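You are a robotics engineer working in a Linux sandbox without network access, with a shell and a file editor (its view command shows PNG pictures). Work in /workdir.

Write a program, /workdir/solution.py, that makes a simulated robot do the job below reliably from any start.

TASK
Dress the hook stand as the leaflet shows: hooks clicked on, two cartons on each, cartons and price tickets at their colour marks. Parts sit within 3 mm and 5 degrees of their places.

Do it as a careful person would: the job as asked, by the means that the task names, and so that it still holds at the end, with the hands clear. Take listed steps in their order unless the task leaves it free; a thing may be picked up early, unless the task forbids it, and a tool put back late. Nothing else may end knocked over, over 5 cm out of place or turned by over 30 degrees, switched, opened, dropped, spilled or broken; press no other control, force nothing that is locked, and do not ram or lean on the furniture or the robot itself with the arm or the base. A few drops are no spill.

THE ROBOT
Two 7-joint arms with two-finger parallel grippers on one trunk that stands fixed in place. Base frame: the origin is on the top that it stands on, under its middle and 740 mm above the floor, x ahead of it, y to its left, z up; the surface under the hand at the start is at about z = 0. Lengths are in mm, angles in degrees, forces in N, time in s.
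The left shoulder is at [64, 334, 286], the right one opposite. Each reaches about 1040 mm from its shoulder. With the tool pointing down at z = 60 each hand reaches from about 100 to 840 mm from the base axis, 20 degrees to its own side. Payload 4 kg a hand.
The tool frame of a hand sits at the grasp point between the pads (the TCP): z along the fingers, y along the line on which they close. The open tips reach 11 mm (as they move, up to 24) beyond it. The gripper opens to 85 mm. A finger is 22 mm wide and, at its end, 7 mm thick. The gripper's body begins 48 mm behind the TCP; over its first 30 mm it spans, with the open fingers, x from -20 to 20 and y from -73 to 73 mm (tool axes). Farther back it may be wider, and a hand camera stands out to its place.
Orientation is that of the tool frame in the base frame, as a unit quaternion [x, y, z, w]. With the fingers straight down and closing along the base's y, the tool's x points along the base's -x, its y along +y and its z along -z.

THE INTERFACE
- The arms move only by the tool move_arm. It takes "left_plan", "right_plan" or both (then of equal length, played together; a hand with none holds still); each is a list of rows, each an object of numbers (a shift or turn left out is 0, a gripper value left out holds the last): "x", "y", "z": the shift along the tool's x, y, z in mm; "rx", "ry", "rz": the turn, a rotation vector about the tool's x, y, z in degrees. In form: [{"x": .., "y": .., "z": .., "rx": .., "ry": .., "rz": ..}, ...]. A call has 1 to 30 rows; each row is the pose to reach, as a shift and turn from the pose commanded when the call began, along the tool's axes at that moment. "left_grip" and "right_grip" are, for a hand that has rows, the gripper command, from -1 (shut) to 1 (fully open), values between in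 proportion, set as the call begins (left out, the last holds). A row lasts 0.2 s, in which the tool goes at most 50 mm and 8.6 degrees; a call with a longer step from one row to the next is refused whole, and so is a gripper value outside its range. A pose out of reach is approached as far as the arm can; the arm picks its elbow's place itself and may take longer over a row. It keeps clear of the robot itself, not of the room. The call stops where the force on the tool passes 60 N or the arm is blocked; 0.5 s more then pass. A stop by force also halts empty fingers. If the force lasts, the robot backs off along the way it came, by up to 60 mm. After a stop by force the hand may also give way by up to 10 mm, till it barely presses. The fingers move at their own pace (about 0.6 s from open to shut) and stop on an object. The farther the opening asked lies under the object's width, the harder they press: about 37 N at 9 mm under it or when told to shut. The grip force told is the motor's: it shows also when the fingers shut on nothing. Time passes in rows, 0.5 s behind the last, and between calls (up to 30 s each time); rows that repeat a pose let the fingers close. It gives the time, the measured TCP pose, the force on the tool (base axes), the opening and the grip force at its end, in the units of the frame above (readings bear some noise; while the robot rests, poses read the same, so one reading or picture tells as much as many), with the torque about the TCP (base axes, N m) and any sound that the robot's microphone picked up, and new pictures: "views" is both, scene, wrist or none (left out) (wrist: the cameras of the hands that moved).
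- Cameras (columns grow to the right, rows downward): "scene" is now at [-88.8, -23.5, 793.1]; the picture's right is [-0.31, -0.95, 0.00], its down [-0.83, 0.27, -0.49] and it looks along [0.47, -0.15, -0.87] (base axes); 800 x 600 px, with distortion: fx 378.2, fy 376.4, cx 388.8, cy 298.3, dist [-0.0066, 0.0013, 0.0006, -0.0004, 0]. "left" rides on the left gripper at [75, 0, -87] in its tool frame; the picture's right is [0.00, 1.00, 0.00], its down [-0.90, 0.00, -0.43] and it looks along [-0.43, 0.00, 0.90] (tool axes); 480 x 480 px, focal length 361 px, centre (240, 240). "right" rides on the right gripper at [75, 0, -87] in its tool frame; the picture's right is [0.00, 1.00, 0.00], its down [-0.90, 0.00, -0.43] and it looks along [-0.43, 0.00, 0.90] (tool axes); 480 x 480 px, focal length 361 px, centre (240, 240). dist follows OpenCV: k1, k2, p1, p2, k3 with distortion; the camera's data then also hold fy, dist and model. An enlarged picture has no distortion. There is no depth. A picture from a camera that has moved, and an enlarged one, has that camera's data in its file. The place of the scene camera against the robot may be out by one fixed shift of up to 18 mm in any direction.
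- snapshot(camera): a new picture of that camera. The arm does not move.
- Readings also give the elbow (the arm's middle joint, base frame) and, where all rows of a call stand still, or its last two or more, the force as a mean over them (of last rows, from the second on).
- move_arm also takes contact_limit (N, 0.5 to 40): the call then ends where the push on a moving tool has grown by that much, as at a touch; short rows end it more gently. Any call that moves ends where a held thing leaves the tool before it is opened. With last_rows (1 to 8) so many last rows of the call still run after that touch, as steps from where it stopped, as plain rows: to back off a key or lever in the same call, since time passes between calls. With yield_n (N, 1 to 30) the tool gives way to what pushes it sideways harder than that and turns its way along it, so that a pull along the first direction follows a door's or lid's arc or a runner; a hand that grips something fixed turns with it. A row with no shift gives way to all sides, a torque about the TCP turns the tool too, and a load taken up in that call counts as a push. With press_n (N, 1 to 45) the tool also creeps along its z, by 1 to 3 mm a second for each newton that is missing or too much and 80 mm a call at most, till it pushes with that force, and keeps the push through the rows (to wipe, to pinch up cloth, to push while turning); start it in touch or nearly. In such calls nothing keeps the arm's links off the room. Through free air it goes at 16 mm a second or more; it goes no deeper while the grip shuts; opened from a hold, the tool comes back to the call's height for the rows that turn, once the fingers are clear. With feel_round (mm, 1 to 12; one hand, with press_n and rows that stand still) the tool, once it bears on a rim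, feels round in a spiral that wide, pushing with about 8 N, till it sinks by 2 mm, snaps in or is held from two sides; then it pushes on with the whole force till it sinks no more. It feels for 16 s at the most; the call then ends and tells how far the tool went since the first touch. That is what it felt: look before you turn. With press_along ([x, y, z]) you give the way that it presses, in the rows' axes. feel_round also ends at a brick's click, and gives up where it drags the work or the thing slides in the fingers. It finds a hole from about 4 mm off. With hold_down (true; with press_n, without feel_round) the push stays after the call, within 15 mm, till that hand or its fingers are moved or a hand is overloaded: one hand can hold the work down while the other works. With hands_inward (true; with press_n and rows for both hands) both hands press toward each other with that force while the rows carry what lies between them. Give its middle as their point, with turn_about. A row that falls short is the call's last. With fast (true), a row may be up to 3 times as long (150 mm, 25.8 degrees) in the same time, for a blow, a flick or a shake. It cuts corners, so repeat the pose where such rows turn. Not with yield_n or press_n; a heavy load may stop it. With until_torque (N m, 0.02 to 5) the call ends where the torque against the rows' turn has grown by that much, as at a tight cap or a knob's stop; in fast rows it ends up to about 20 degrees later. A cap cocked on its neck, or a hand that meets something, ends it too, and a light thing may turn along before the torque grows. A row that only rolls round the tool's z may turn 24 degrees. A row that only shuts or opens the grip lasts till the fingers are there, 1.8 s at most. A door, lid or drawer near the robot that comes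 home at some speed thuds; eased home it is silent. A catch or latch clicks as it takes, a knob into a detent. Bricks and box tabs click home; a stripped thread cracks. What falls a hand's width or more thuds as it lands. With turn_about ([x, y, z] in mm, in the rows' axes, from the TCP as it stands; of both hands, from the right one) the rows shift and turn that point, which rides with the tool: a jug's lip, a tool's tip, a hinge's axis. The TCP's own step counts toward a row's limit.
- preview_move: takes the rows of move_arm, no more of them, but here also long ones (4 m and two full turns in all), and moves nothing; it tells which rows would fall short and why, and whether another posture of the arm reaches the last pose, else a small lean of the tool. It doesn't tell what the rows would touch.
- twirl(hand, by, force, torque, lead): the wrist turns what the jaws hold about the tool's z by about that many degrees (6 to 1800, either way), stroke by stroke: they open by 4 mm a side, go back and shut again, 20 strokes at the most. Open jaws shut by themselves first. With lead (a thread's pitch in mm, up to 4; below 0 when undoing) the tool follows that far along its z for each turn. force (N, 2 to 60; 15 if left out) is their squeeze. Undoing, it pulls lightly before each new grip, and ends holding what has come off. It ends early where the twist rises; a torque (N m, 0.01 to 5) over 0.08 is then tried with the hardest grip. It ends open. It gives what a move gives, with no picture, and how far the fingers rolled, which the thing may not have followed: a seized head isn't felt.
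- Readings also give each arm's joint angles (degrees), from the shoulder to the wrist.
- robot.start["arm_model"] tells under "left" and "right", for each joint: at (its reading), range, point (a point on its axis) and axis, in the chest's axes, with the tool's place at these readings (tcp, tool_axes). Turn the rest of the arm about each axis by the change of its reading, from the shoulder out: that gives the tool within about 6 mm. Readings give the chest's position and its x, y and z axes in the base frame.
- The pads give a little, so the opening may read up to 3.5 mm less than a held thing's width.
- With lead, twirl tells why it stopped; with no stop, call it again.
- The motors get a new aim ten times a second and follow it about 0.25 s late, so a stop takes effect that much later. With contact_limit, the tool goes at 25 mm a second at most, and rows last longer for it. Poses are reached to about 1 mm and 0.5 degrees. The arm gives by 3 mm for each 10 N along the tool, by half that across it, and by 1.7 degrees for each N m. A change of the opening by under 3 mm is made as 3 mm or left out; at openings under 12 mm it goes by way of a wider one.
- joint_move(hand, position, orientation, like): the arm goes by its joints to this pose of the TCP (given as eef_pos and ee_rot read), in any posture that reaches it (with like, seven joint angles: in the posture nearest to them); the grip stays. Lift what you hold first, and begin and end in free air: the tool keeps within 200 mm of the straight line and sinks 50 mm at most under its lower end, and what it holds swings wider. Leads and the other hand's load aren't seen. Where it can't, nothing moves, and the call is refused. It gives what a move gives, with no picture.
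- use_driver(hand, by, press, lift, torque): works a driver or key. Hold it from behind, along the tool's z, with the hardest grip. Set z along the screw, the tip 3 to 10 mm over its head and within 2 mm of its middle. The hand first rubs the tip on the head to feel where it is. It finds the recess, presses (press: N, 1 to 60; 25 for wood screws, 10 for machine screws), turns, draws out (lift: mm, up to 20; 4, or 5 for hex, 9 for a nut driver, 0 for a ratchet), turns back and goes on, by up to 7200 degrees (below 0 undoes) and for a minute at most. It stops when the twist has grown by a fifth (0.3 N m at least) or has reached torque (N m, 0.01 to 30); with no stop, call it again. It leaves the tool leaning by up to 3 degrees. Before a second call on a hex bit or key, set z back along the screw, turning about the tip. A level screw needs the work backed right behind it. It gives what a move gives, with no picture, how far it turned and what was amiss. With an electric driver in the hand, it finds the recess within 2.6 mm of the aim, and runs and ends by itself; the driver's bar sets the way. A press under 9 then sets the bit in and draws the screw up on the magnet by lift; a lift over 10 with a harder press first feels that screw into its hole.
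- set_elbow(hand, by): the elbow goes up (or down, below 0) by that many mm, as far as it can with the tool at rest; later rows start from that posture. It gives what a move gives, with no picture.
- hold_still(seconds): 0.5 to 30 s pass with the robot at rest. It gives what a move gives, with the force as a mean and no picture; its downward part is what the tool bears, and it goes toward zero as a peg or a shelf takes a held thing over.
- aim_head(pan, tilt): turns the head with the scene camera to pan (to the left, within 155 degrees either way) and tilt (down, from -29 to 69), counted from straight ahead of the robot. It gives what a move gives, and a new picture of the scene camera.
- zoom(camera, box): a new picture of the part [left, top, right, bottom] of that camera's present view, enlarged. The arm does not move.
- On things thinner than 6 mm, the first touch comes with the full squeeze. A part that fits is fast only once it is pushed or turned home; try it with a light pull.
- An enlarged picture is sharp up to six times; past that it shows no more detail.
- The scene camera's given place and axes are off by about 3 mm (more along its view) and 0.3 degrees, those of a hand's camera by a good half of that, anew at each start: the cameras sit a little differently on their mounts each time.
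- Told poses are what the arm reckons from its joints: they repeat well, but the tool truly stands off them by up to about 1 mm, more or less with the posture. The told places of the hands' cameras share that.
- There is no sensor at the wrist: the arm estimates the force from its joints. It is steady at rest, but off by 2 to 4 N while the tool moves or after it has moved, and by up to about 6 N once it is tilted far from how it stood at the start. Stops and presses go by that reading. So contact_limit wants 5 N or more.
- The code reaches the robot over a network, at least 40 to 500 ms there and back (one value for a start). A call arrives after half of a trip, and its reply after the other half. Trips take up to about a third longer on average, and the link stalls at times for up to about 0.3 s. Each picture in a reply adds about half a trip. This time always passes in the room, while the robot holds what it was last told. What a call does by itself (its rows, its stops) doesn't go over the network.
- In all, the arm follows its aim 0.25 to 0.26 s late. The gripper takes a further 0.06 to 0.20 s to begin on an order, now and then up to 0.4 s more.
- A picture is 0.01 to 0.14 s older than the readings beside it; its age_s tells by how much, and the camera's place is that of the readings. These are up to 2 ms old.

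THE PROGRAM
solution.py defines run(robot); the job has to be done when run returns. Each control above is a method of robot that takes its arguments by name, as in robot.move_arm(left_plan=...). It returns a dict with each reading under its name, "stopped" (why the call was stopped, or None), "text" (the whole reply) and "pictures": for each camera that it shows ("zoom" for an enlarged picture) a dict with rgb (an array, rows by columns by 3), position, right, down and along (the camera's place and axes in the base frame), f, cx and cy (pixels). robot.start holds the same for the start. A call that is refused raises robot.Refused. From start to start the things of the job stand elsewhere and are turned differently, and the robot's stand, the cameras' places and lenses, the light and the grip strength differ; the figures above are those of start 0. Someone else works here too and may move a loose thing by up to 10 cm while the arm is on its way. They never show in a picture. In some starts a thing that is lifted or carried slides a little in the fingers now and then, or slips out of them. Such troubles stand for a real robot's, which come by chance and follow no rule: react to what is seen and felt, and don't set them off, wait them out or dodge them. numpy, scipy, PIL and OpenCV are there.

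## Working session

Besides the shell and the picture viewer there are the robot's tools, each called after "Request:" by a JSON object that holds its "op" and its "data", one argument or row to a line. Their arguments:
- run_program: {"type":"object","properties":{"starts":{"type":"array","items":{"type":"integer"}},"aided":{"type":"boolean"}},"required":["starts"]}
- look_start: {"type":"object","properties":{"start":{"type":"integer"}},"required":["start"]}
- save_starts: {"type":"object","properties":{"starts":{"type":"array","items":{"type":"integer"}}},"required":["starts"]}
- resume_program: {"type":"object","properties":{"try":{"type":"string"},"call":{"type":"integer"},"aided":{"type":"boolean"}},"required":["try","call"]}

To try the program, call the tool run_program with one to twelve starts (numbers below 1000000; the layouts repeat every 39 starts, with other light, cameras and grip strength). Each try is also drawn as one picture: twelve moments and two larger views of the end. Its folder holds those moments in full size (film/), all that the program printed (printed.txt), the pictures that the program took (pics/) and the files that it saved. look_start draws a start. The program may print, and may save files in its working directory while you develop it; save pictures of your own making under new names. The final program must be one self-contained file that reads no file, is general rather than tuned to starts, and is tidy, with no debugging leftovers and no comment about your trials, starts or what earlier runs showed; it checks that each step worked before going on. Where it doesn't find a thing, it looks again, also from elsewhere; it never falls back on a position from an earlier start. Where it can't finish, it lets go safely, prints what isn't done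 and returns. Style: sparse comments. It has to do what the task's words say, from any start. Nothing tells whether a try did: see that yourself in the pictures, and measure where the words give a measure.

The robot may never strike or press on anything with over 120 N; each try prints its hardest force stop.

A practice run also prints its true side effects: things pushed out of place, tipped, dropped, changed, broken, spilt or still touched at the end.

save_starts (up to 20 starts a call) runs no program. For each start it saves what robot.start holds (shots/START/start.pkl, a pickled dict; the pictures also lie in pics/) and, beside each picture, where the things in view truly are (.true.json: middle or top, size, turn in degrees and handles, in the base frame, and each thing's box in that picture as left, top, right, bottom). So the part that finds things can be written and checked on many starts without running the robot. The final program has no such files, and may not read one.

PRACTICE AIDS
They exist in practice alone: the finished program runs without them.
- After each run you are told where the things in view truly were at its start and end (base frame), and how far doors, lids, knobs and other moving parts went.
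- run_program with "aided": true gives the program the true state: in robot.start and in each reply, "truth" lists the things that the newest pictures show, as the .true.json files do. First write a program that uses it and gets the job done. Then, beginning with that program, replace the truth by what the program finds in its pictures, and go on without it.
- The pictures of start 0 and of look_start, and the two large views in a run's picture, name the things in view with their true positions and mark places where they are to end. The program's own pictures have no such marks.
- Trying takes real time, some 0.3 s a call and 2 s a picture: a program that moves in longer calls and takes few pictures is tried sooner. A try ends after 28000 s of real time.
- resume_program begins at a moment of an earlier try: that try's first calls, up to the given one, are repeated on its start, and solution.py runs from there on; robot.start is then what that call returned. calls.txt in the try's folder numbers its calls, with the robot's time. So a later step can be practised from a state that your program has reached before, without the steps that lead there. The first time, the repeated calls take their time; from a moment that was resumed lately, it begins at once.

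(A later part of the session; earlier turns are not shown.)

```bash
cd /workdir && cat src/b_sight.py src/c_arm.py
```

```text
# ---------------------------------------------------------------- seeing

# Each paint's wedge in log-chroma, counted from the table's colour: direction, where it begins, narrowness.
HUES = {"red": (2, 0.18, 1.2), "green": (-150, 0.14, 0.75), "blue": (122, 0.36, 1.2), "yellow": (-80, 0.28, 1.2)}
GAMMA = 2.2
PRINT_STROKE = 4.0
NOTHING = Boxes([])
CORNERS = np.array(list(itertools.product((-1, 1), repeat=3)), float)
Fit = namedtuple("Fit", "X support seen fill")


def ramp(value, low, high):
    return np.clip((value - low) / (high - low), 0, 1)


def camera_of(picture):
    axes = np.stack([picture["right"], picture["down"], picture["along"]], 1)
    return frame(picture["position"], Rotation.from_matrix(axes).as_matrix())


def twist(d):
    return frame(d[:3], Rotation.from_rotvec(d[3:6], degrees=True).as_matrix())


def sample(image, uv):
    flat = (uv.reshape(len(uv), -1, 2) - 0.5).astype(np.float32)
    return cv2.remap(image, flat, None, cv2.INTER_LINEAR).reshape(uv.shape[:-1] + image.shape[2:])


class View:
    """A picture with its camera's pose, the paints in it and the hand that hides part of it."""

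    def __init__(self, picture, camera, balance=None, hand=np.zeros((0, 4))):
        self.camera, self.hand = camera, hand
        self.focal = np.array([picture["f"], picture.get("fy", picture["f"])], float)
        self.centre = np.array([picture["cx"], picture["cy"]], float)
        self.rgb = picture["rgb"].astype(np.float32)
        if picture.get("dist") is not None:
            K = np.array([[self.focal[0], 0, self.centre[0]], [0, self.focal[1], self.centre[1]], [0, 0, 1]])
            self.rgb = cv2.undistort(self.rgb, K, np.array(picture["dist"], float))
        self.size = np.array(self.rgb.shape[1::-1])
        r, g, b = cv2.split(np.log(cv2.GaussianBlur(self.rgb, (0, 0), 0.8) + 4))
        tones = np.dstack([r - g, b - g, g])
        self.balance = self.table_tone(tones) if balance is None else balance
        self.u, self.v, self.light = cv2.split(tones - self.balance)
        self.paints = {}

    def table_tone(self, tones):
        """The commonest tone on the top round the robot."""
        rows, columns = np.mgrid[0:self.size[1]:4, 0:self.size[0]:4].reshape(2, -1)
        x, y, _ = self.ground(np.stack([columns, rows], 1)).T
        tones = tones[rows, columns]
        tones = tones[(np.abs(x - 150) < 300) & (np.abs(y) < 800) & (tones[:, 2] > math.log(60))]
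        counts, us, vs = np.histogram2d(tones[:, 0], tones[:, 1], bins=100, range=[[-1, 1], [-1, 1]])
        i, j = np.unravel_index(cv2.GaussianBlur(counts, (0, 0), 1).argmax(), counts.shape)
        near = np.hypot(tones[:, 0] - us[i] - 0.01, tones[:, 1] - vs[j] - 0.01) < 0.05
        return np.median(tones[near], axis=0)

    def toward(self, angle):
        c, s = math.cos(math.radians(angle)), math.sin(math.radians(angle))
        return self.u * c + self.v * s, np.abs(self.v * c - self.u * s)

    def paint(self, name):
        if name not in self.paints:
            if name in HUES:
                direction, start, narrowness = HUES[name]
                along, across = self.toward(direction)
                share = ramp(along - narrowness * across, start - 0.1, start + 0.06)
            elif name == "stand":
                share = 1 - self.paint("table")
            else:
                along, across = self.toward(112)
                if name == "table":
                    share = ramp(along, 0.08, 0.04) * ramp(along, -0.24, -0.16) * ramp(across, 0.09, 0.05)
                else:
                    share = ramp(along, 0.04, 0.09) * ramp(along, 0.4, 0.3) * ramp(across, 0.13, 0.08)
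                share = share * ramp(self.light, -1.5, -1.1)
            self.paints[name] = share.astype(np.float32)
        return self.paints[name]

    def body(self, paint):
        """What may be a thing of this paint; at a glancing angle blue looks grey."""
        return np.maximum(self.paint(paint), 0.7 * self.paint("metal")) if paint == "blue" else self.paint(paint)

    @property
    def eye(self):
        return self.camera[:3, 3]

    def project(self, points):
        local = (points - self.eye) @ self.camera[:3, :3]
        depth = np.maximum(local[..., 2], 1.0)
        return self.centre + self.focal * local[..., :2] / depth[..., None], depth

    def ground(self, uv, z=0.0):
        flat = (uv - self.centre) / self.focal
        ray = flat @ self.camera[:3, :2].T + self.camera[:3, 2]
        return self.eye + ray * ((z - self.eye[2]) / np.minimum(ray[..., 2:], -1e-3))

    def shows(self, points, blocks=NOTHING, border=6):
        """Which points lie in the picture with neither the hand nor a block before them."""
        uv, depth = self.project(points)
        ok = np.all((uv > border) & (uv < self.size - border), axis=1) & (depth > 20)
        ok[ok] = ~blocks.crossed(self.eye, points[ok], 0.995, -0.4)
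        way, balls = points[ok] - self.eye, self.hand[:, :3] - self.eye
        nearest = np.clip(balls @ unit(way).T, 0, np.linalg.norm(way, axis=1))
        miss = (balls ** 2).sum(1)[:, None] - 2 * nearest * (balls @ unit(way).T) + nearest ** 2
        ok[ok] = ~(miss < (self.hand[:, 3:] + 0.6) ** 2).any(0)
        return ok

    def outline(self, boxes, wire=None):
        """Polygons in the picture that together cover these boxes and this wire."""
        polygons = []
        for F, half in boxes:
            uv, depth = self.project(carry(F, CORNERS * half))
            if depth.min() > 20:
                polygons.append(cv2.convexHull(uv.astype(np.float32))[:, 0])
        if wire is not None:
            aside = WIRE * unit(np.cross(np.gradient(wire, axis=0), wire - self.eye))
            polygons.append(self.project(np.vstack([wire + aside, (wire - aside)[::-1]]))[0])
        return polygons

    def mask(self, polygons, corner=(0, 0), size=None):
        image = np.zeros(tuple((self.size if size is None else size)[::-1]), np.uint8)
        for polygon in polygons:
            cv2.fillPoly(image, [np.int32(np.clip(polygon - corner - 0.5, -9000, 9000) * 16)], 1, shift=4)
        return image

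    def edges(self, shape, X, paint, reach, blocks, alike=NOTHING):
        """For each visible point on the shape's edges, the picture's edges within `reach` mm across it.
        Outer edges are those with neither the shape itself nor a thing of like paint behind them."""
        eye = carry(inv(X), self.eye)
        sight = unit(shape.points - eye)
        facing = [(face * sight).sum(1) < -0.04 for face in (shape.face_a, shape.face_b)]
        aside = unit(np.cross(shape.along, sight))
        corner, crease = shape.face_a + shape.face_b, facing[0] & facing[1]
        aside *= np.sign(shape.side + (corner * aside).sum(1))[:, None]
        keep = (facing[0] | facing[1] | (shape.side != 0)) & (np.abs((shape.along * sight).sum(1)) < 0.95)
        keep[keep] = ~shape.drawn.crossed(eye, shape.points[keep], 0.997, -0.3)
        keep[keep] = self.shows(carry(X, shape.points[keep]), blocks)
        if keep.sum() < 4:
            return None
        outer = ~crease[keep] & ~shape.drawn.crossed(eye, (shape.points + 1.2 * aside)[keep], 9.0)
        points = shape.points + shape.radius[:, None] * (np.where(crease[:, None], unit(corner), aside) - corner)
        P, along, aside = carry(X, points[keep]), shape.along[keep] @ X[:3, :3].T, aside[keep] @ X[:3, :3].T
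        backed = alike.crossed(self.eye, P + 2 * aside, 9.0)
        uv = self.project(P)[0]
        tangent = unit(self.project(P + along)[0] - uv)
        normal = tangent[:, ::-1] * (-1, 1)
        scale = ((self.project(P + aside)[0] - uv) * normal).sum(1)
        normal, scale = normal * np.sign(scale)[:, None], np.abs(scale)
        n = math.ceil(2 * (reach * np.median(scale) + 1)) + 5
        steps = np.arange(-n, n + 1) / 2
        taps = uv[:, None] + steps[:, None] * normal[:, None]
        colour = sum(sample(self.rgb, taps + t * tangent[:, None]) for t in (-1.3, 0, 1.3)) / 3
        colour = colour.mean((1, 2), keepdims=True).clip(20) ** (1 - GAMMA) * colour ** GAMMA / GAMMA
        slope = np.sqrt(((colour[:, 6:-2] - colour[:, 2:-6]) ** 2).mean(2))
        table = sample(self.paint("table"), taps)
        onto_table = table[:, 8:] * (1 - table[:, :-8])
        if paint in HUES:
            own, body = sample(self.paint(paint), taps), sample(self.body(paint), taps)
            leaves = np.max([own[:, :-8] * (1 - own[:, 8:]), body[:, :-8] - body[:, 8:], 0.7 * onto_table], axis=0)
            lettering = sample(self.paint(paint), taps + (PRINT_STROKE * scale[:, None] * normal)[:, None])[:, 4:-4]
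            leaves *= 1 - 0.8 * lettering * ~backed[:, None]
            within = 0.5 * body[:, :-8] * body[:, 8:]
            gate = np.maximum(leaves * outer[:, None], within * (backed | ~outer)[:, None])
        else:
            gate = np.where(outer[:, None], 0.5 * (1 - table[:, :-8] * table[:, 8:] * 0.6 + onto_table), 0.5)
        left, middle, right = slope[:, :-2], slope[:, 1:-1], slope[:, 2:]
        strength = ((middle > left) & (middle >= right)) * ramp(middle, 3, 7) * middle / (middle + 10) * gate[:, 1:-1]
        offset = steps[5:-5] + 0.25 * np.clip((right - left) / np.maximum(2 * middle - left - right, 1e-3), -1, 1)
        best = np.argsort(-strength, axis=1)[:, :5]
        offset, strength = (np.take_along_axis(a, best, 1) for a in (offset, strength))
        return P, aside, offset / scale[:, None], strength, np.hypot(0.35 / scale, 0.25 + 0.5 * crease[keep]), outer & ~backed

    def fill(self, shape, X, paint, blocks):
        """Own paint less bare table over the shape's visible faces."""
        points = carry(X, shape.inner)
        points = points[self.shows(points, blocks)]
        if not len(points):
            return np.zeros(0)
        uv = self.project(points)[0]
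        return sample(self.body(paint), uv) - sample(self.paint("table"), uv)


def levers(F, points, ways):
    """How far the points go along their ways for each mm and degree of a twist in the frame F."""
    return np.hstack([ways @ F[:3, :3], np.radians(np.cross(points - F[:3, 3], ways) @ F[:3, :3])])


def fit(shape, paint, X, views, spread, reach=5.0, about=None, blocks=NOTHING, alike=NOTHING, mount=None):
    """The pose near X (within `spread`, as a twist in the frame `about`) that lays the shape's edges on
    those in the views. With `mount`, the spread of the camera's seat, the views' cameras are set right too."""
    F = frame(carry(X, shape.middle)) if about is None else about
    prior = 1 / np.array([*spread, *(mount or ())], float) ** 2
    total, start, cameras = np.zeros(len(prior)), X, [view.camera for view in views]
    while True:
        found = [(view, view.edges(shape, X, paint, max(reach, 2.0), blocks, alike)) for view in views]
        found = [(view, e) for view, e in found if e is not None]
        if not found:
            return Fit(X, 0.0, 0, 0.0)
        offset, strength, noise, outer = (np.concatenate([e[i] for _, e in found]) for i in range(2, 6))
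        if reach < 0.6:
            break
        J = np.vstack([np.hstack([levers(F, *e[:2])] + [-levers(view.camera, *e[:2])] * bool(mount))
                       for view, e in found])
        share = min(1.0, 40 * len(found) / len(J))
        step = np.zeros(len(prior))
        for width in (0.8, 0.7, 0.6, 0.5, 0.45):
            sigma = np.hypot(width * reach, noise)
            pull = strength * np.exp(-0.5 * ((offset - (J @ step)[:, None]) / sigma[:, None]) ** 2)
            mass = pull.sum(1)
            weight = share * mass / (mass + 0.25) / np.hypot(0.25 * reach, noise) ** 2
            target = (pull * offset).sum(1) / (mass + 1e-9)
            step = np.linalg.solve(J.T @ (J * weight[:, None]) + np.diag(prior), J.T @ (weight * target) - prior * total)
        total += step
        X = F @ twist(total) @ inv(F) @ start
        if mount:
            for view, camera in zip(views, cameras):
                view.camera = camera @ twist(total[6:])
        reach *= 0.55
    met = ((strength > 0.2) & (np.abs(offset) < 0.4 + 2 * noise[:, None])).any(1)
    fill = np.concatenate([view.fill(shape, X, paint, blocks) for view, _ in found])
    return Fit(X, met[outer].sum() / max(outer.sum(), 8), int(outer.sum()), fill.mean() if len(fill) else 0.0)


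def match(shape, paint, view, poses, radius, hidden=0.0, count=3):
    """Slide each pose's silhouette over the paint, up to `radius` mm each way; the best poses first."""
    scale = view.focal[0] / view.project(carry(poses[0], shape.middle))[1]
    slack, span = max(1, round(2.2 * scale)), int(radius * scale) + 1
    inner, outer = (cv2.getStructuringElement(cv2.MORPH_ELLIPSE, (2 * n * slack + 1,) * 2) for n in (1, 3))
    body = (view.body(paint) - view.paint("table")) * (1 - hidden)
    evidence = np.dstack([0.3 * body + 0.7 * cv2.dilate(body, inner), view.paint(paint) * (1 - hidden)])
    results = []
    for X in poses:
        polygons = view.outline(shape.drawn.at(X), None if shape.wire is None else carry(X, shape.wire))
        middle = carry(X, shape.middle)
        uv, depth = view.project(middle)
        if not polygons or depth < 60:
            continue
        corners = np.vstack(polygons)
        low = np.floor(corners.min(0)).astype(int) - 3 * slack - 1
        size = np.ceil(corners.max(0)).astype(int) + 3 * slack + 2 - low
        if size.max() > 900:
            continue
        inside = view.mask(polygons, low, size)
        ring = cv2.dilate(inside, outer) - cv2.dilate(inside, inner)
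        stencil = np.dstack([inside / max(inside.sum(), 1), ring / -max(float(ring.sum()), 1)]).astype(np.float32)
        window = cv2.warpAffine(evidence, np.float32([[1, 0, span - low[0]], [0, 1, span - low[1]]]),
                                tuple(int(s) for s in size + 2 * span), flags=cv2.INTER_NEAREST)
        _, score, _, at = cv2.minMaxLoc(cv2.matchTemplate(window, stencil, cv2.TM_CCORR))
        results.append((score, moved(X, view.ground(uv + at - span, middle[2]) - middle)))
    best = []
    for score, X in sorted(results, key=lambda r: -r[0]):
        if len(best) < count and all(shape.differs(X, other) > 14 for _, other in best):
            best.append((score, X))
    return best


def merit(result):
    return result.support + 0.5 * result.fill
# ---------------------------------------------------------------- moving

def paced(way, step, turn=8.0):
    """The way cut into equal rows, its first pose left out."""
    costs = [max(d / step, a / turn, 1e-6) for d, a in map(apart, way, way[1:])]
    marks = np.concatenate([[0], np.cumsum(costs)])
    places = np.interp(np.linspace(0, marks[-1], math.ceil(marks[-1]) + 1)[1:], marks, range(len(way)))
    return [between(way[int(s)], way[min(int(s) + 1, len(way) - 1)], s % 1) for s in places]


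class Arm:
    """Sends one arm its rows, keeps track of its tool and takes its pictures."""

    def __init__(self, robot, side):
        self.robot, self.side = robot, side
        self.reach = Reach(robot.start["arm_model"][side], np.array(robot.start["chest position"]))
        self.seats, self.trim, self.mount, self.view = [], np.eye(4), CAMERA, None
        self.heard = ""
        self.take_in(robot.start)
        self.aim = self.tool

    def take_in(self, reply):
        self.reply = reply
        self.tool = frame(self.read("eef_pos"), Rotation.from_quat(self.read("ee_rot")).as_matrix())
        self.gap = float(self.read("finger_gap"))

    def read(self, name):
        return np.array(self.reply[f"{self.side}_{name}"], float)

    def call(self, control, **arguments):
        try:
            self.take_in(getattr(self.robot, control)(**arguments))
        except self.robot.Refused as refusal:
            raise Trouble(str(refusal)) from refusal
        self.heard += "".join(text for text in self.reply["text"].splitlines() if text.startswith("heard"))
        self.aim = self.tool

    def holding(self):
        return self.read("finger_force") > 4 and self.gap > 1.2

    def develop(self):
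        """The camera's place is told more finely than the tool's, so the tool is taken from it."""
        picture = self.reply["pictures"][self.side]
        camera = camera_of(picture)
        seat = inv(CAMERA) @ inv(self.tool) @ camera
        self.seats.append([*seat[:3, 3], *Rotation.from_matrix(seat[:3, :3]).as_rotvec(degrees=True)])
        self.mount = CAMERA @ twist(np.mean(self.seats, axis=0)) @ self.trim
        camera = camera @ self.trim
        self.aim = self.tool = camera @ inv(self.mount)
        self.view = View(picture, camera, self.view and self.view.balance, self.fingers_at(self.tool, self.gap))
        return self.view

    @staticmethod
    def fingers_at(tool, gap):
        balls = hand_balls(round(gap, 1))
        balls = balls[balls[:, 2] > -90]
        return np.column_stack([carry(tool, balls[:, :3]), balls[:, 3]])

    def foresee(self, tool):
        """The geometry of the view that the camera would have there."""
        view = copy.copy(self.view)
        view.camera, view.hand = tool @ self.mount, self.fingers_at(tool, FULL_GAP)
        return view

    def go(self, *legs, step=45.0, opening=None, look=False, touch=None):
        """Go along the legs, each a pose or a way. Tells whether a touch of `touch` N ended the move."""
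        rows = []
        for leg in legs:
            last = rows[-1] if rows else self.aim
            rows += rows[-1:] + paced([last, *np.reshape(leg, (-1, 4, 4))], step)
        rows += rows[-1:] * (look and touch is None)
        calls = math.ceil(len(rows) / 30)
        for n, chunk in enumerate(np.array_split(np.array(rows), calls), 1):
            order = {f"{self.side}_plan": [self.row(M) for M in chunk]}
            if opening is not None:
                order[f"{self.side}_grip"] = float(np.clip(2 * opening / FULL_GAP - 1, -1, 1))
            if touch is not None:
                order["contact_limit"] = touch
            if look and n == calls:
                order["views"] = "wrist"
            self.call("move_arm", **order)
            stopped = self.reply["stopped"]
            if stopped and touch is not None and "as was asked" in stopped:
                return True
            if stopped:
                raise Trouble(stopped)
            self.aim = chunk[-1]
        if look:
            self.develop()
        return False

    def row(self, M):
        step = inv(self.aim) @ M
        values = [*step[:3, 3], *Rotation.from_matrix(step[:3, :3]).as_rotvec(degrees=True)]
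        return dict(zip(("x", "y", "z", "rx", "ry", "rz"), map(float, values)))

    def fingers(self, opening):
        self.go(self.aim, opening=opening)

    def fold(self, M):
        """Go by the joints to this pose, with the elbow up."""
        self.call("joint_move", hand=self.side, position=M[:3, 3].tolist(),
                  orientation=Rotation.from_matrix(M[:3, :3]).as_quat().tolist(), like=self.reach.solve(M)[0][0].tolist())

    def sag(self):
        """How far the elbow stands from its highest place."""
        return np.linalg.norm(self.reach.solve(self.tool)[2][0] - self.read("elbow"))

    def lift_elbow(self):
        self.call("set_elbow", hand=self.side, by=200)

    def wait(self):
        self.call("hold_still", seconds=1.0)
```

```bash
cd /workdir && cat src/d_world.py
```

```text
# ---------------------------------------------------------------- what stands where

CELL = 20.0
GRID = np.stack(np.meshgrid(np.arange(-700, 900, CELL), np.arange(-1300, 1300, CELL), [0.0], indexing="ij"), -1)[:, :, 0]
CELLS = GRID.reshape(-1, 3)
RESTING, LEANING = (10, 10, 0.7, 0.5, 0.5, 12), (8, 8, 5, 8, 8, 10)
HEAD_POLE = [box((-50, 50), (-48, 48), (0, 90)), box((-110, 82), (-30, 30), (80, 120)),
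             box((-110, 22), (-25, 25), (115, 850))]


class Part:
    """X is its pose if known; `on_stand` the same against the stand that bears it; `job` is set once it sits right."""

    def __init__(self, shape, paint):
        self.shape, self.paint = shape, paint
        self.X = self.on_stand = self.job = self.last_seen = None
        self.range, self.spread = math.inf, RESTING

    def forget(self):
        self.last_seen = self.last_seen if self.X is None else self.middle
        self.X = self.on_stand = self.job = None

    @property
    def middle(self):
        return carry(self.X, self.shape.middle)

    def boxes(self):
        return self.shape.solid.at(self.X) + pocket(self.shape, self.X)


def pocket(shape, X):
    """The rack's pocket round the foot of a ticket that stands in it."""
    return POCKET.at(X) if shape is TICKET and X[2, 2] > 0.9 and abs(X[2, 3] - RACK_FLOOR) < 2.5 else []


def find_stand(view, spots, blocks=NOTHING):
    """The stand, in any turn, with its middle near one of these spots."""
    hits = []
    for spot in spots:
        poses = [pose(*spot, 0, yaw) @ pose(-STAND.middle[0]) for yaw in range(0, 360, 15)]
        hits += match(STAND, "stand", view, poses, 70, count=2)
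    hits = sorted(hits, key=lambda hit: -hit[0])[:8]
    fits = [fit(STAND, "stand", X, [view], (30, 30, 6, 0.3, 0.3, 12), 20, blocks=blocks) for _, X in hits]
    return max(fits, key=merit, default=Fit(None, 0.0, 0, 0.0))


class World:
    def __init__(self, stand, own_base, other_base):
        self.stand = stand
        self.parts = [Part(HOOK, "metal") for _ in STATIONS]
        self.parts += [Part(shape, colour) for shape in (CARTON, CARTON, TICKET) for colour in COLOURS]
        self.own_base = [box((-48, 48), (-48, 48), (0, 345), pose(*own_base[:2]))]
        self.robot = HEAD_POLE + [box((-48, 48), (-48, 48), (0, 170), pose(*other_base[:2])),
                                  box((-130, 55), (-95, 95), (170, 800), pose(*other_base[:2]))]
        self.bare = np.zeros(GRID.shape[:2], np.uint8)
        self.unsearched = np.ones(len(CELLS))
        self.top, self.room, self.strangers, self.hints, self.colours = None, [], [], [], ()

    def known(self, without=()):
        return [part for part in self.parts if part.X is not None and part not in without]

    def things(self, without=()):
        return [b for part in self.known(without) for b in part.boxes()]

    def obstacles(self, without=()):
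        fixed = self.robot + self.own_base + self.room + self.strangers
        return Boxes(STAND.solid.at(self.stand) + self.things(without) + fixed)

    def screens(self, without=()):
        """What may stand between a camera and a part."""
        seen = [b for part in self.known(without) for b in part.shape.drawn.at(part.X) + pocket(part.shape, part.X)]
        return seen + STAND.solid.at(self.stand) + HEAD_POLE + self.own_base

    def alike(self, part):
        """What else has this part's paint."""
        boxes = [b for other in self.known([part]) if other.paint == part.paint for b in other.shape.drawn.at(other.X)]
        return Boxes(boxes + [mark for mark, colour in zip(Boxes(MARKS).at(self.stand), self.colours) if colour == part.paint])

    def set_stand(self, S):
        self.stand = S
        for part in self.parts:
            if part.on_stand is not None:
                part.X = S @ part.on_stand

    def marks(self, views, S):
        """For each station, how much of each colour its mark shows, summed over the points in view; and their number."""
        shown, count = np.zeros((len(STATIONS), len(COLOURS))), np.zeros(len(STATIONS))
        blocks = Boxes(self.things() + STAND.solid.at(S))
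        for view, (i, (F, half)) in itertools.product(views, enumerate(MARKS)):
            points = carry(S @ F, [(x * half[0], y * half[1], 1) for x in (-0.5, 0.5) for y in np.linspace(-0.85, 0.85, 7)])
            uv = view.project(points[view.shows(points, blocks)])[0]
            if len(uv):
                shown[i] += [sample(view.paint(colour), uv).sum() for colour in COLOURS]
                count[i] += len(uv)
        return shown, count

    def depth_on_top(self, points):
        """How far inside the top's outline the points lie."""
        low, high = self.top
        return np.minimum(points[..., :2] - low, high - points[..., :2]).min(-1)

    def chart(self, view):
        """Note where this view shows bare table; from that, the top's outline and what else stands on it."""
        self.unsearched[self.in_sight(view)] *= 0.1
        uv, depth = view.project(CELLS)
        paint = cv2.blur(view.paint("table") * ramp(view.light, -0.9, -0.6), (7, 7))
        bare = view.shows(CELLS) & (depth < 1100) & (sample(paint, uv) > 0.93)
        self.bare |= bare.reshape(self.bare.shape)
        _, labels, stats, _ = cv2.connectedComponentsWithStats(
            cv2.morphologyEx(self.bare, cv2.MORPH_OPEN, np.ones((3, 3))), connectivity=4)
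        top = np.isin(labels, 1 + np.flatnonzero(stats[1:, cv2.CC_STAT_AREA] > 60))
        rows, columns = np.flatnonzero(top.sum(1) > 14), np.flatnonzero(top.sum(0) > 5)
        if not len(rows) or not len(columns):
            return
        low, high = GRID[rows[0], columns[0], :2] - CELL / 2, GRID[rows[-1], columns[-1], :2] + CELL / 2
        self.top = low, high
        far, tall = 3000, (-100, 2000)
        self.room = [box((-far, low[0]), (-far, far), tall), box((-far, far), (-far, low[1] - 170), tall),
                     box((-far, far), (high[1] + 170, far), tall)]
        unseen = (self.depth_on_top(GRID) > 0) & (self.bare == 0)
        explained = Boxes(STAND.solid.at(self.stand) + self.things() + self.robot + self.own_base)
        unseen &= ~explained.crossed(np.array([0, 0, 1e6]), CELLS, 1.0, 25.0).reshape(unseen.shape)
        unseen = cv2.morphologyEx(np.uint8(unseen), cv2.MORPH_OPEN, np.ones((5, 5)))
        self.strangers = []
        for x, row in zip(GRID[:, 0, 0], unseen):
            ends = GRID[0, :, 1][np.flatnonzero(np.diff(row, prepend=0))].reshape(-1, 2) - CELL / 2
            self.strangers += [box((x - CELL / 2, x + CELL / 2), ys, (0, 280)) for ys in ends]

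    def in_sight(self, view):
        """The cells on which this view would show a part well."""
        near = np.linalg.norm(CELLS - view.eye, axis=1) < 580
        near[near] = view.shows(CELLS[near] + (0, 0, 20), Boxes(self.screens()), 40)
        return near

    def likely(self, parts):
        """How much each cell is worth searching for these parts."""
        worth, spots = np.full(len(CELLS), 0.01), []
        for part in parts:
            if part.last_seen is not None:
                spots.append((part.last_seen, 10, 90))
                continue
            worth += self.unsearched / len(parts)
            spots += [(spot, 1, 40) for paint, spot in self.hints if paint == part.paint]
            spots += [(other.middle, 5, 50) for other in self.known()
                      if part.shape is TICKET and pocket(other.shape, other.X)]
        for spot, weight, spread in spots:
            worth += weight * np.exp(-np.linalg.norm((CELLS - spot)[:, :2], axis=1) / spread)
        taken = Boxes(self.robot + self.own_base + self.strangers).crossed(np.array([0, 0, 1e6]), CELLS)
        return worth * (self.depth_on_top(CELLS) > 0) * np.where(taken, 0.3, 1.0)

    def measure(self, part, X, views, reach=6.0, spread=None):
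        blocks = Boxes(self.screens([part]) + pocket(part.shape, X))
        return fit(part.shape, part.paint, X, views, spread or part.spread, reach, blocks=blocks, alike=self.alike(part))

    def check(self, view, skip=()):
        """Measure anew the loose parts in this view, and forget those that have gone."""
        for part in self.known(skip):
            distance = np.linalg.norm(part.middle - view.eye)
            if part.on_stand is not None or distance > 600 or not view.shows(part.middle[None], border=0)[0]:
                continue
            result = self.measure(part, part.X, [view], 5.0)
            if is_sound(result, part.shape):
                if distance < min(part.range + 30, 350) or part.shape.differs(part.X, result.X) > 7:
                    part.X, part.range = result.X, distance
            elif result.seen > 25 and (result.fill < -0.4 or distance < 330 and result.support < 0.4):
                note("  lost", part.paint, six(part.X), np.round(result[1:], 2))
                part.forget()

    def search(self, views, skip=(), fallen=False):
        """Look in the last view for the parts whose places aren't known; each find must agree with all the views."""
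        for paint in (*COLOURS, "metal"):
            wanted = [part for part in self.parts if part.paint == paint and part.X is None and part not in skip]
            for spot in self.blobs(views[-1], paint, self.explained(views[-1], paint)) if wanted else ():
                hidden = self.explained(views[-1], paint) if wanted else None
                if hidden is None or sample(hidden, spot[None])[0] > 0.5:
                    continue
                kinds = {part.shape: part for part in wanted}.values()
                found = [(result, part) for part in kinds for result in self.identify(views, part, spot, hidden, fallen)]
                if not found:
                    self.hints += [(paint, views[-1].ground(spot, 25.0))] * (paint in HUES)
                    continue
                result, part = max(found, key=lambda pair: merit(pair[0]) + 0.08 * (pair[0].X[2, 2] > 0.9))
                part.X, part.range = result.X, np.linalg.norm(result.X[:3, 3] - views[-1].eye)
                part.spread = LEANING if fallen and result.X[2, 2] < 0.99 else RESTING
                wanted.remove(part)
                self.hints = [hint for hint in self.hints if hint[0] != paint or np.linalg.norm(hint[1] - part.middle) > 80]
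                note("  found", len(part.shape.points), paint, six(part.X), np.round(result[1:], 2))

    def explained(self, view, paint):
        """The pixels whose paint is accounted for by known things."""
        boxes = [b for part in self.known() if paint in ("metal", part.paint) for b in part.shape.solid.at(part.X)]
        if paint == "metal":
            boxes += STAND.solid.at(self.stand) + HEAD_POLE[:2] + self.own_base
        else:
            boxes += Boxes(MARKS).at(self.stand)
        return cv2.dilate(view.mask(view.outline(boxes)), np.ones((7, 7))).astype(np.float32)

    def blobs(self, view, paint, hidden):
        """Patches of this paint that could be a part on the table: their middles, the plainest first."""
        patches = np.uint8(view.paint(paint) * (1 - hidden) > 0.5)
        _, _, stats, middles = cv2.connectedComponentsWithStats(cv2.morphologyEx(patches, cv2.MORPH_CLOSE, np.ones((5, 5))))
        spots = view.ground(middles[1:] + 0.5, 25.0)
        distance = np.linalg.norm(spots - view.eye, axis=1)
        area = stats[1:, cv2.CC_STAT_AREA] * (view.project(spots)[1] / view.focal[0]) ** 2
        ok = (area > 130) & (area < (3500 if paint == "metal" else 16000)) & (distance < 650) & (self.depth_on_top(spots) > -30)
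        worth = np.minimum(area, 900) / distance ** 2 * np.where(view.shows(spots, border=30), 1, 0.1)
        return [middles[1 + i] + 0.5 for i in np.argsort(-worth) if ok[i]][:10]

    def identify(self, views, part, spot, hidden, fallen):
        """Resting poses in which the part may be the patch at this spot of the last view."""
        view, shape, poses = views[-1], part.shape, []
        x, y, _ = carry(inv(self.stand), view.ground(spot, PLATE))
        floor = PLATE if -35 < x < 135 and abs(y) < 190 else 0.0
        rests = [raised(rest, floor) for rest in (shape.rests if fallen else shape.rests[:1])]
        if shape is TICKET and not floor:
            around = view.ground(spot, 25.0) + np.mgrid[-30:31:6, -30:31:6, -17:-16].reshape(3, -1).T
            if sample(view.paint("table"), view.project(around)[0]).mean() < 0.55:
                rests[0] = raised(rests[0], RACK_FLOOR)
        for rest in rests:
            x, y, _ = view.ground(spot, carry(rest, shape.middle)[2])
            upright = rest[2, 2] > 0.9
            poses += [pose(x, y, 0, yaw) @ rest for yaw in range(0, 360 // len(shape.twins) if upright else 360, 12)]
        for score, X in match(shape, part.paint, view, poses, 38, hidden, count=5):
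            if score < 0.35:
                break
            X = self.measure(part, X, [view], 6.0, RESTING).X
            near = [v for v in views if np.linalg.norm(v.eye - X[:3, 3]) < 620]
            if any(v.shows(carry(X, shape.hull)).mean() > 0.85 for v in near):
                result = self.measure(part, X, near, 4.0, RESTING)
                if fallen:
                    result = max(result, self.measure(part, X, near, 8.0, LEANING), key=merit)
                if is_sound(result, shape):
                    yield result


def is_sound(result, shape):
    if shape is HOOK:
        return result.support > 0.55 and merit(result) > 0.85 and result.seen > 90
    return result.support > 0.62 and merit(result) > 0.92 and result.seen > 40
```

```bash
cd /workdir && cat src/e_plan.py
```

```text
# ---------------------------------------------------------------- planning

Hold = namedtuple("Hold", "tool width cost")
Job = namedtuple("Job", "name step shape paint goal near")
Descent = namedtuple("Descent", "ease opening way")
Plan = namedtuple("Plan", "worth part X hold descent spot")
LAYER = 100.0
TABLE = box((-3000, 3000), (-3000, 3000), (-100, 0))
RELEASE = {HOOK: 12.0, CARTON: 9.0, TICKET: 9.0}
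HOOK_LET_GO = 12.0


def holds(shape, width, centre, depth, leans, best=None, turn=0.0, cost=0.0):
    """Tool poses in a part's frame with the tips `depth` beyond the centre and the camera on either side."""
    balls, found = hand_balls(width + 6), []
    for lean, back in itertools.product(leans, (0, 1)):
        tool = pose(*centre, yaw=turn, pitch=lean, roll=180) @ pose(z=depth - tip_reach(width), yaw=180 * back)
        if shape.solid.clearance(carry(tool, balls[:, :3]), balls[:, 3]) > 1:
            found.append(Hold(tool, width, cost if best is None else cost + abs(lean - best) / 5 + 4 * back))
    return found


def flat_holds(leans, best=None):
    """For a ticket that lies on its face: the fingers' lower corners reach down to what it lies on."""
    found = []
    for lean in leans:
        sine, cosine = math.sin(math.radians(lean)), math.cos(math.radians(lean))
        z = 19 + min(17 * cosine / 0.6, 14) - 11 * sine * min(cosine / 0.6, 1)
        found += holds(TICKET, 50, (11 * abs(cosine) - 1.7, 0, z), 0, [lean], best, cost=6)
    return found


ROUND = np.arange(-180, 180, 4.0)
FITTING = {HOOK: holds(HOOK, 30, (1.2, 0, 24), 3.7, np.arange(-5, 45, 2.5), 20),
           CARTON: holds(CARTON, 54, (1, 0, 60), 12, np.arange(15, 46, 2.5), 20)
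           + holds(CARTON, 54, (3, 0, 54), 6, np.arange(35, 53, 2.5), 45, cost=7),
           TICKET: holds(TICKET, 50, (0, 0, 31), 7.8, np.arange(17.5, 50, 2.5), 30)}
FLAT = flat_holds(np.arange(35, 56, 2.5), 47.5)
ANY = {HOOK: [*holds(HOOK, 30, (0, 0, 20), 4, ROUND), *holds(HOOK, 14.3, (0, 0, 22), 4, ROUND, turn=90)],
       CARTON: [*holds(CARTON, 54, (0, 0, 58), 12, ROUND), *holds(CARTON, 54, (0, 0, 50), 1, ROUND),
                *holds(CARTON, 22, (0, 0, 56), 12, ROUND, turn=90)],
       TICKET: [*holds(TICKET, 50, (0, 0, 31), 7.8, ROUND),
                *(hold for y in (-14, 0, 14) for hold in holds(TICKET, 3, (0, y, 32), 8, ROUND, turn=90))]}
ANY_FLAT = flat_holds(np.arange(40, 126, 5))


def lies_flat(shape, X):
    return shape is TICKET and X[2, 0] > 0.8


def hanging(x, y):
    """A carton that hangs by its eye this far out on a seated hook."""
    top = carry(LOOP, (0, 0, WIRE))[2] + (x - LOOP[0, 3]) * math.tan(math.radians(WIRE_SLOPE))
    return pose(x, y, HOOK_SEAT + top - EYE_TOP)


def jobs_for(colours):
    """The leaflet's steps: each part's goal on the stand, and the pose from which it is fitted."""
    stations = list(zip(STATIONS, colours))
    jobs = [Job(f"hook at the {colour} mark", 0, HOOK, "metal", pose(0, y, HOOK_SEAT), pose(0, y, HOOK_SEAT + 35))
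            for y, colour in stations]
    for step, x, row in zip((1, 2), CARTON_X, ("back", "front")):
        jobs += [Job(f"{row} {colour} carton", step, CARTON, colour, hanging(x, y), raised(hanging(HOOK_TIP + 16, y), 3.5))
                 for y, colour in stations]
    return jobs + [Job(f"{colour} ticket", 3, TICKET, colour, pose(SLOT_X, y, PLATE), pose(SLOT_X, y, SLOT_TOP + 9))
                   for y, colour in stations]


def load_balls(shape, in_hand):
    return np.column_stack([carry(in_hand, shape.hull), np.full(len(shape.hull), 2.0)])


def lowest(tools, balls):
    return (carry(tools, balls[:, :3])[..., 2] - balls[:, 3]).min(-1)


def hover(tool, balls, margin=15.0):
    """The tool straight above this pose, clear of the parts on the table."""
    return raised(tool, max(LAYER + margin - lowest(tool, balls), 50))


def poses_along(way, step=15.0):
    return np.array([way[0], *(M for A, B in zip(way, way[1:]) for M in line(A, B, step))])


class Planner:
    """Finds poses and ways that keep the arm, the hand and its load clear of everything known."""

    def __init__(self, reach, world, without=()):
        self.reach, self.world, self.without = reach, world, without
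        self.obstacles = Boxes([*world.obstacles(without), TABLE])
        self.tall = Boxes(HEAD_POLE + world.room + world.strangers + STAND.solid.at(world.stand))

    def gap(self, tools, balls):
        tools = np.reshape(tools, (-1, 4, 4))
        return min(self.obstacles.clearance(carry(tools, balls[:, :3]), balls[:, 3]),
                   self.tall.clearance(self.reach.links(tools), 50.0))

    def arc(self, A, B, balls, loaded):
        """The lowest clear arc from A to B, above all that may stand on the table; with a load, not beyond the top."""
        ends = np.array([A, B])
        room = min(2.0, self.reach.room(ends) - 1)
        floor = min(LAYER + 5, lowest(ends, balls).min() - 3)
        inside = min(60.0, self.world.depth_on_top(ends[:, :3, 3]).min()) - 10
        tight = [self.gap(end, balls) - 2 for end in ends]
        options = itertools.product((0, 30, 70, 120, 180, 260), (0, 60, -60, 130, -130, 220, -220))
        best = None
        for rise, bulge in sorted(options, key=lambda o: o[0] + 0.4 * abs(o[1])):
            way = self.reach.arc(A, B, ends[:, 2, 3].max() + rise, 3.0, bulge)
            if self.reach.room(way) < room or lowest(way, balls).min() < floor:
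                continue
            away = np.linalg.norm(way[:, None, :3, 3] - ends[:, :3, 3], axis=2)
            margins = np.minimum(20.0, (tight + 0.1 * away).min(1))
            if all(self.gap(M, balls) > margin for M, margin in zip(way, margins)):
                if not loaded or self.world.depth_on_top(way[:, :3, 3]).min() > inside:
                    return way
                best = way if best is None else best
        return best

    def route(self, A, B, balls, loaded, came_from):
        """One arc from A to B; or else arcs by way of a pose high before the shoulder, or of where the hand came from."""
        x, y, _ = self.reach.shoulder
        home = pose(x + 360, y, 400, roll=180)
        arc = functools.cache(lambda i, j: self.arc(stops[i], stops[j], balls, loaded))
        stops = A, B, home, came_from, raised(A, 90), raised(B, 90)
        for by in ((), (2,), (3,), (4, 5), (3, 2), (4, 2, 5)):
            pairs = list(zip((0, *by), (*by, 1)))
            if all(self.gap(stops[i], balls) > 10 for i in by) and all(arc(*pair) is not None for pair in pairs):
                return [arc(*pair) for pair in pairs]
        raise Trouble("there is no clear way")

    def descent(self, tool, width, load, extras=(22, 16, 10)):
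        """How easily (up to 8; impossible below 1) the hand gets to this pose and takes the load away,
        with the opening and the way out: straight up, or first back along the fingers."""
        best = Descent(-math.inf, 0.0, None)
        snug = min(0.0, self.obstacles.clearance(carry(tool, load[:, :3]), load[:, 3])) - 1.5
        for back, extra in itertools.product((0, 60, 130), extras):
            balls = hand_balls(min(width + extra, FULL_GAP))
            ease = min(self.reach.room(tool) + 1, 8.0)
            ease = min(ease, self.gap(tool, balls)) if ease > 1 else ease
            if ease < -8:
                break
            if ease <= max(best.ease, 0):
                continue
            way = [tool, raised(tool, 14), raised(tool, 14) @ pose(z=-back)] if back else [tool]
            way.append(hover(way[-1], balls))
            poses = poses_along(way)
            ease = min(ease, self.reach.room(poses) + 1, self.gap(poses, balls))
            ease *= (0.8 + 0.2 * extra / extras[0]) * (0.9 if back else 1)
            if ease > best.ease and self.obstacles.clearance(carry(poses, load[:, :3]), load[:, 3]) > snug:
                best = Descent(ease, width + extra, way)
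            if best.ease > 5:
                break
        return best

    def taking(self, shape, X, hold, **how):
        return self.descent(X @ hold.tool, hold.width, load_balls(shape, inv(hold.tool)), **how)

    def gate(self, job, tool):
        """The tool above the job's place, with the part clear of the whole stand."""
        return raised(self.world.stand @ job.near @ tool, RAIL_TOP + 25 - job.near[2, 3])

    def fitting(self, job, hold):
        """How easily the hand brings a part to its place and lets go."""
        S = self.world.stand
        near, goal = S @ job.near @ hold.tool, raised(S @ job.goal @ hold.tool, HOOK_LET_GO * (job.shape is HOOK))
        way = poses_along([self.gate(job, hold.tool), near, goal], 25)
        room = min(self.reach.room(way), 8.0)
        return room if room < 0 else min(room, 3 * self.gap(way, hand_balls(hold.width + RELEASE[job.shape])))

    def direct(self, part, X, job):
        """The best hold by which a part that lies at X goes straight to its place."""
        shape, best = part.shape, None
        for hold in sorted(FLAT if lies_flat(shape, X) else FITTING[shape], key=lambda h: h.cost):
            if best is not None and best.worth > 24 - hold.cost:
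                break
            for Y in (X @ twin for twin in shape.twins):
                descent = self.taking(shape, Y, hold)
                fitting = self.fitting(job, hold) if descent.ease > 2.2 else 0
                worth = 2 * descent.ease + fitting - hold.cost
                if fitting > 2 and (best is None or worth > best.worth):
                    best = Plan(worth, part, Y, hold, descent, None)
        return best

    def free_spots(self, near):
        """Bare places with room round them, the handiest first."""
        world, cells = self.world, GRID[::2, ::2].reshape(-1, 3)
        bare = cv2.erode(world.bare, np.ones((3, 3)))[::2, ::2].ravel() > 0
        out = np.linalg.norm((cells - self.reach.shoulder)[:, :2], axis=1)
        cells = cells[bare & (world.depth_on_top(cells) > 70) & (out > 250) & (out < 620)]
        things = world.obstacles(self.without)
        cost = [np.linalg.norm(cell - near) / 15 + abs(np.linalg.norm((cell - self.reach.shoulder)[:2]) - 420) / 8
                - things.clearance(cell[None] + (0, 0, 30), 50.0) for cell in cells]
        return cells[np.argsort(cost)[:25]]

    def parking(self, part, hold, rest, spots, job):
        """Where the part, so held, can be set down on this side; if upright, so that it goes on from there to the job."""
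        if (rest @ hold.tool)[2, 2] > -0.6:
            return None
        for cell, yaw in itertools.product(spots, (0, 25, -25, 180, 155, -155, 50, -50, 90, -90)):
            Y = pose(*cell, yaw + heading(self.world.stand)) @ rest
            ease = self.taking(part.shape, raised(Y, 8), hold, extras=(14,)).ease
            if ease > 5 and lowest(Y @ hold.tool, hand_balls(hold.width)) > -1.5:
                onward = self.direct(part, Y, job) if job and rest[2, 2] > 0.9 else None
                if not job or rest[2, 2] < 0.9 or onward is not None and onward.worth > 16:
                    return Y
        return None

    def shifting(self, part, job):
        """A hold by which the part can be set down elsewhere, upright if that can be, and so be taken anew."""
        shape, X = part.shape, part.X
        takes = [(self.taking(shape, X, hold), hold) for hold in (ANY_FLAT if lies_flat(shape, X) else ANY[shape])
                 if (X @ hold.tool)[2, 2] < -0.3]
        takes = sorted((take for take in takes if take[0].ease > 1),
                       key=lambda take: 3 * (X @ take[1].tool)[2, 2] - take[0].ease)
        spots = self.free_spots(part.middle) if takes else ()
        for rest in shape.rests:
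            for descent, hold in [take for take in takes if (rest @ take[1].tool)[2, 2] < -0.6][:10]:
                spot = self.parking(part, hold, rest, spots, job)
                if spot is not None:
                    return Plan(2 * descent.ease - (14 if rest[2, 2] > 0.9 else 24), part, X, hold, descent, spot)
        return None
```

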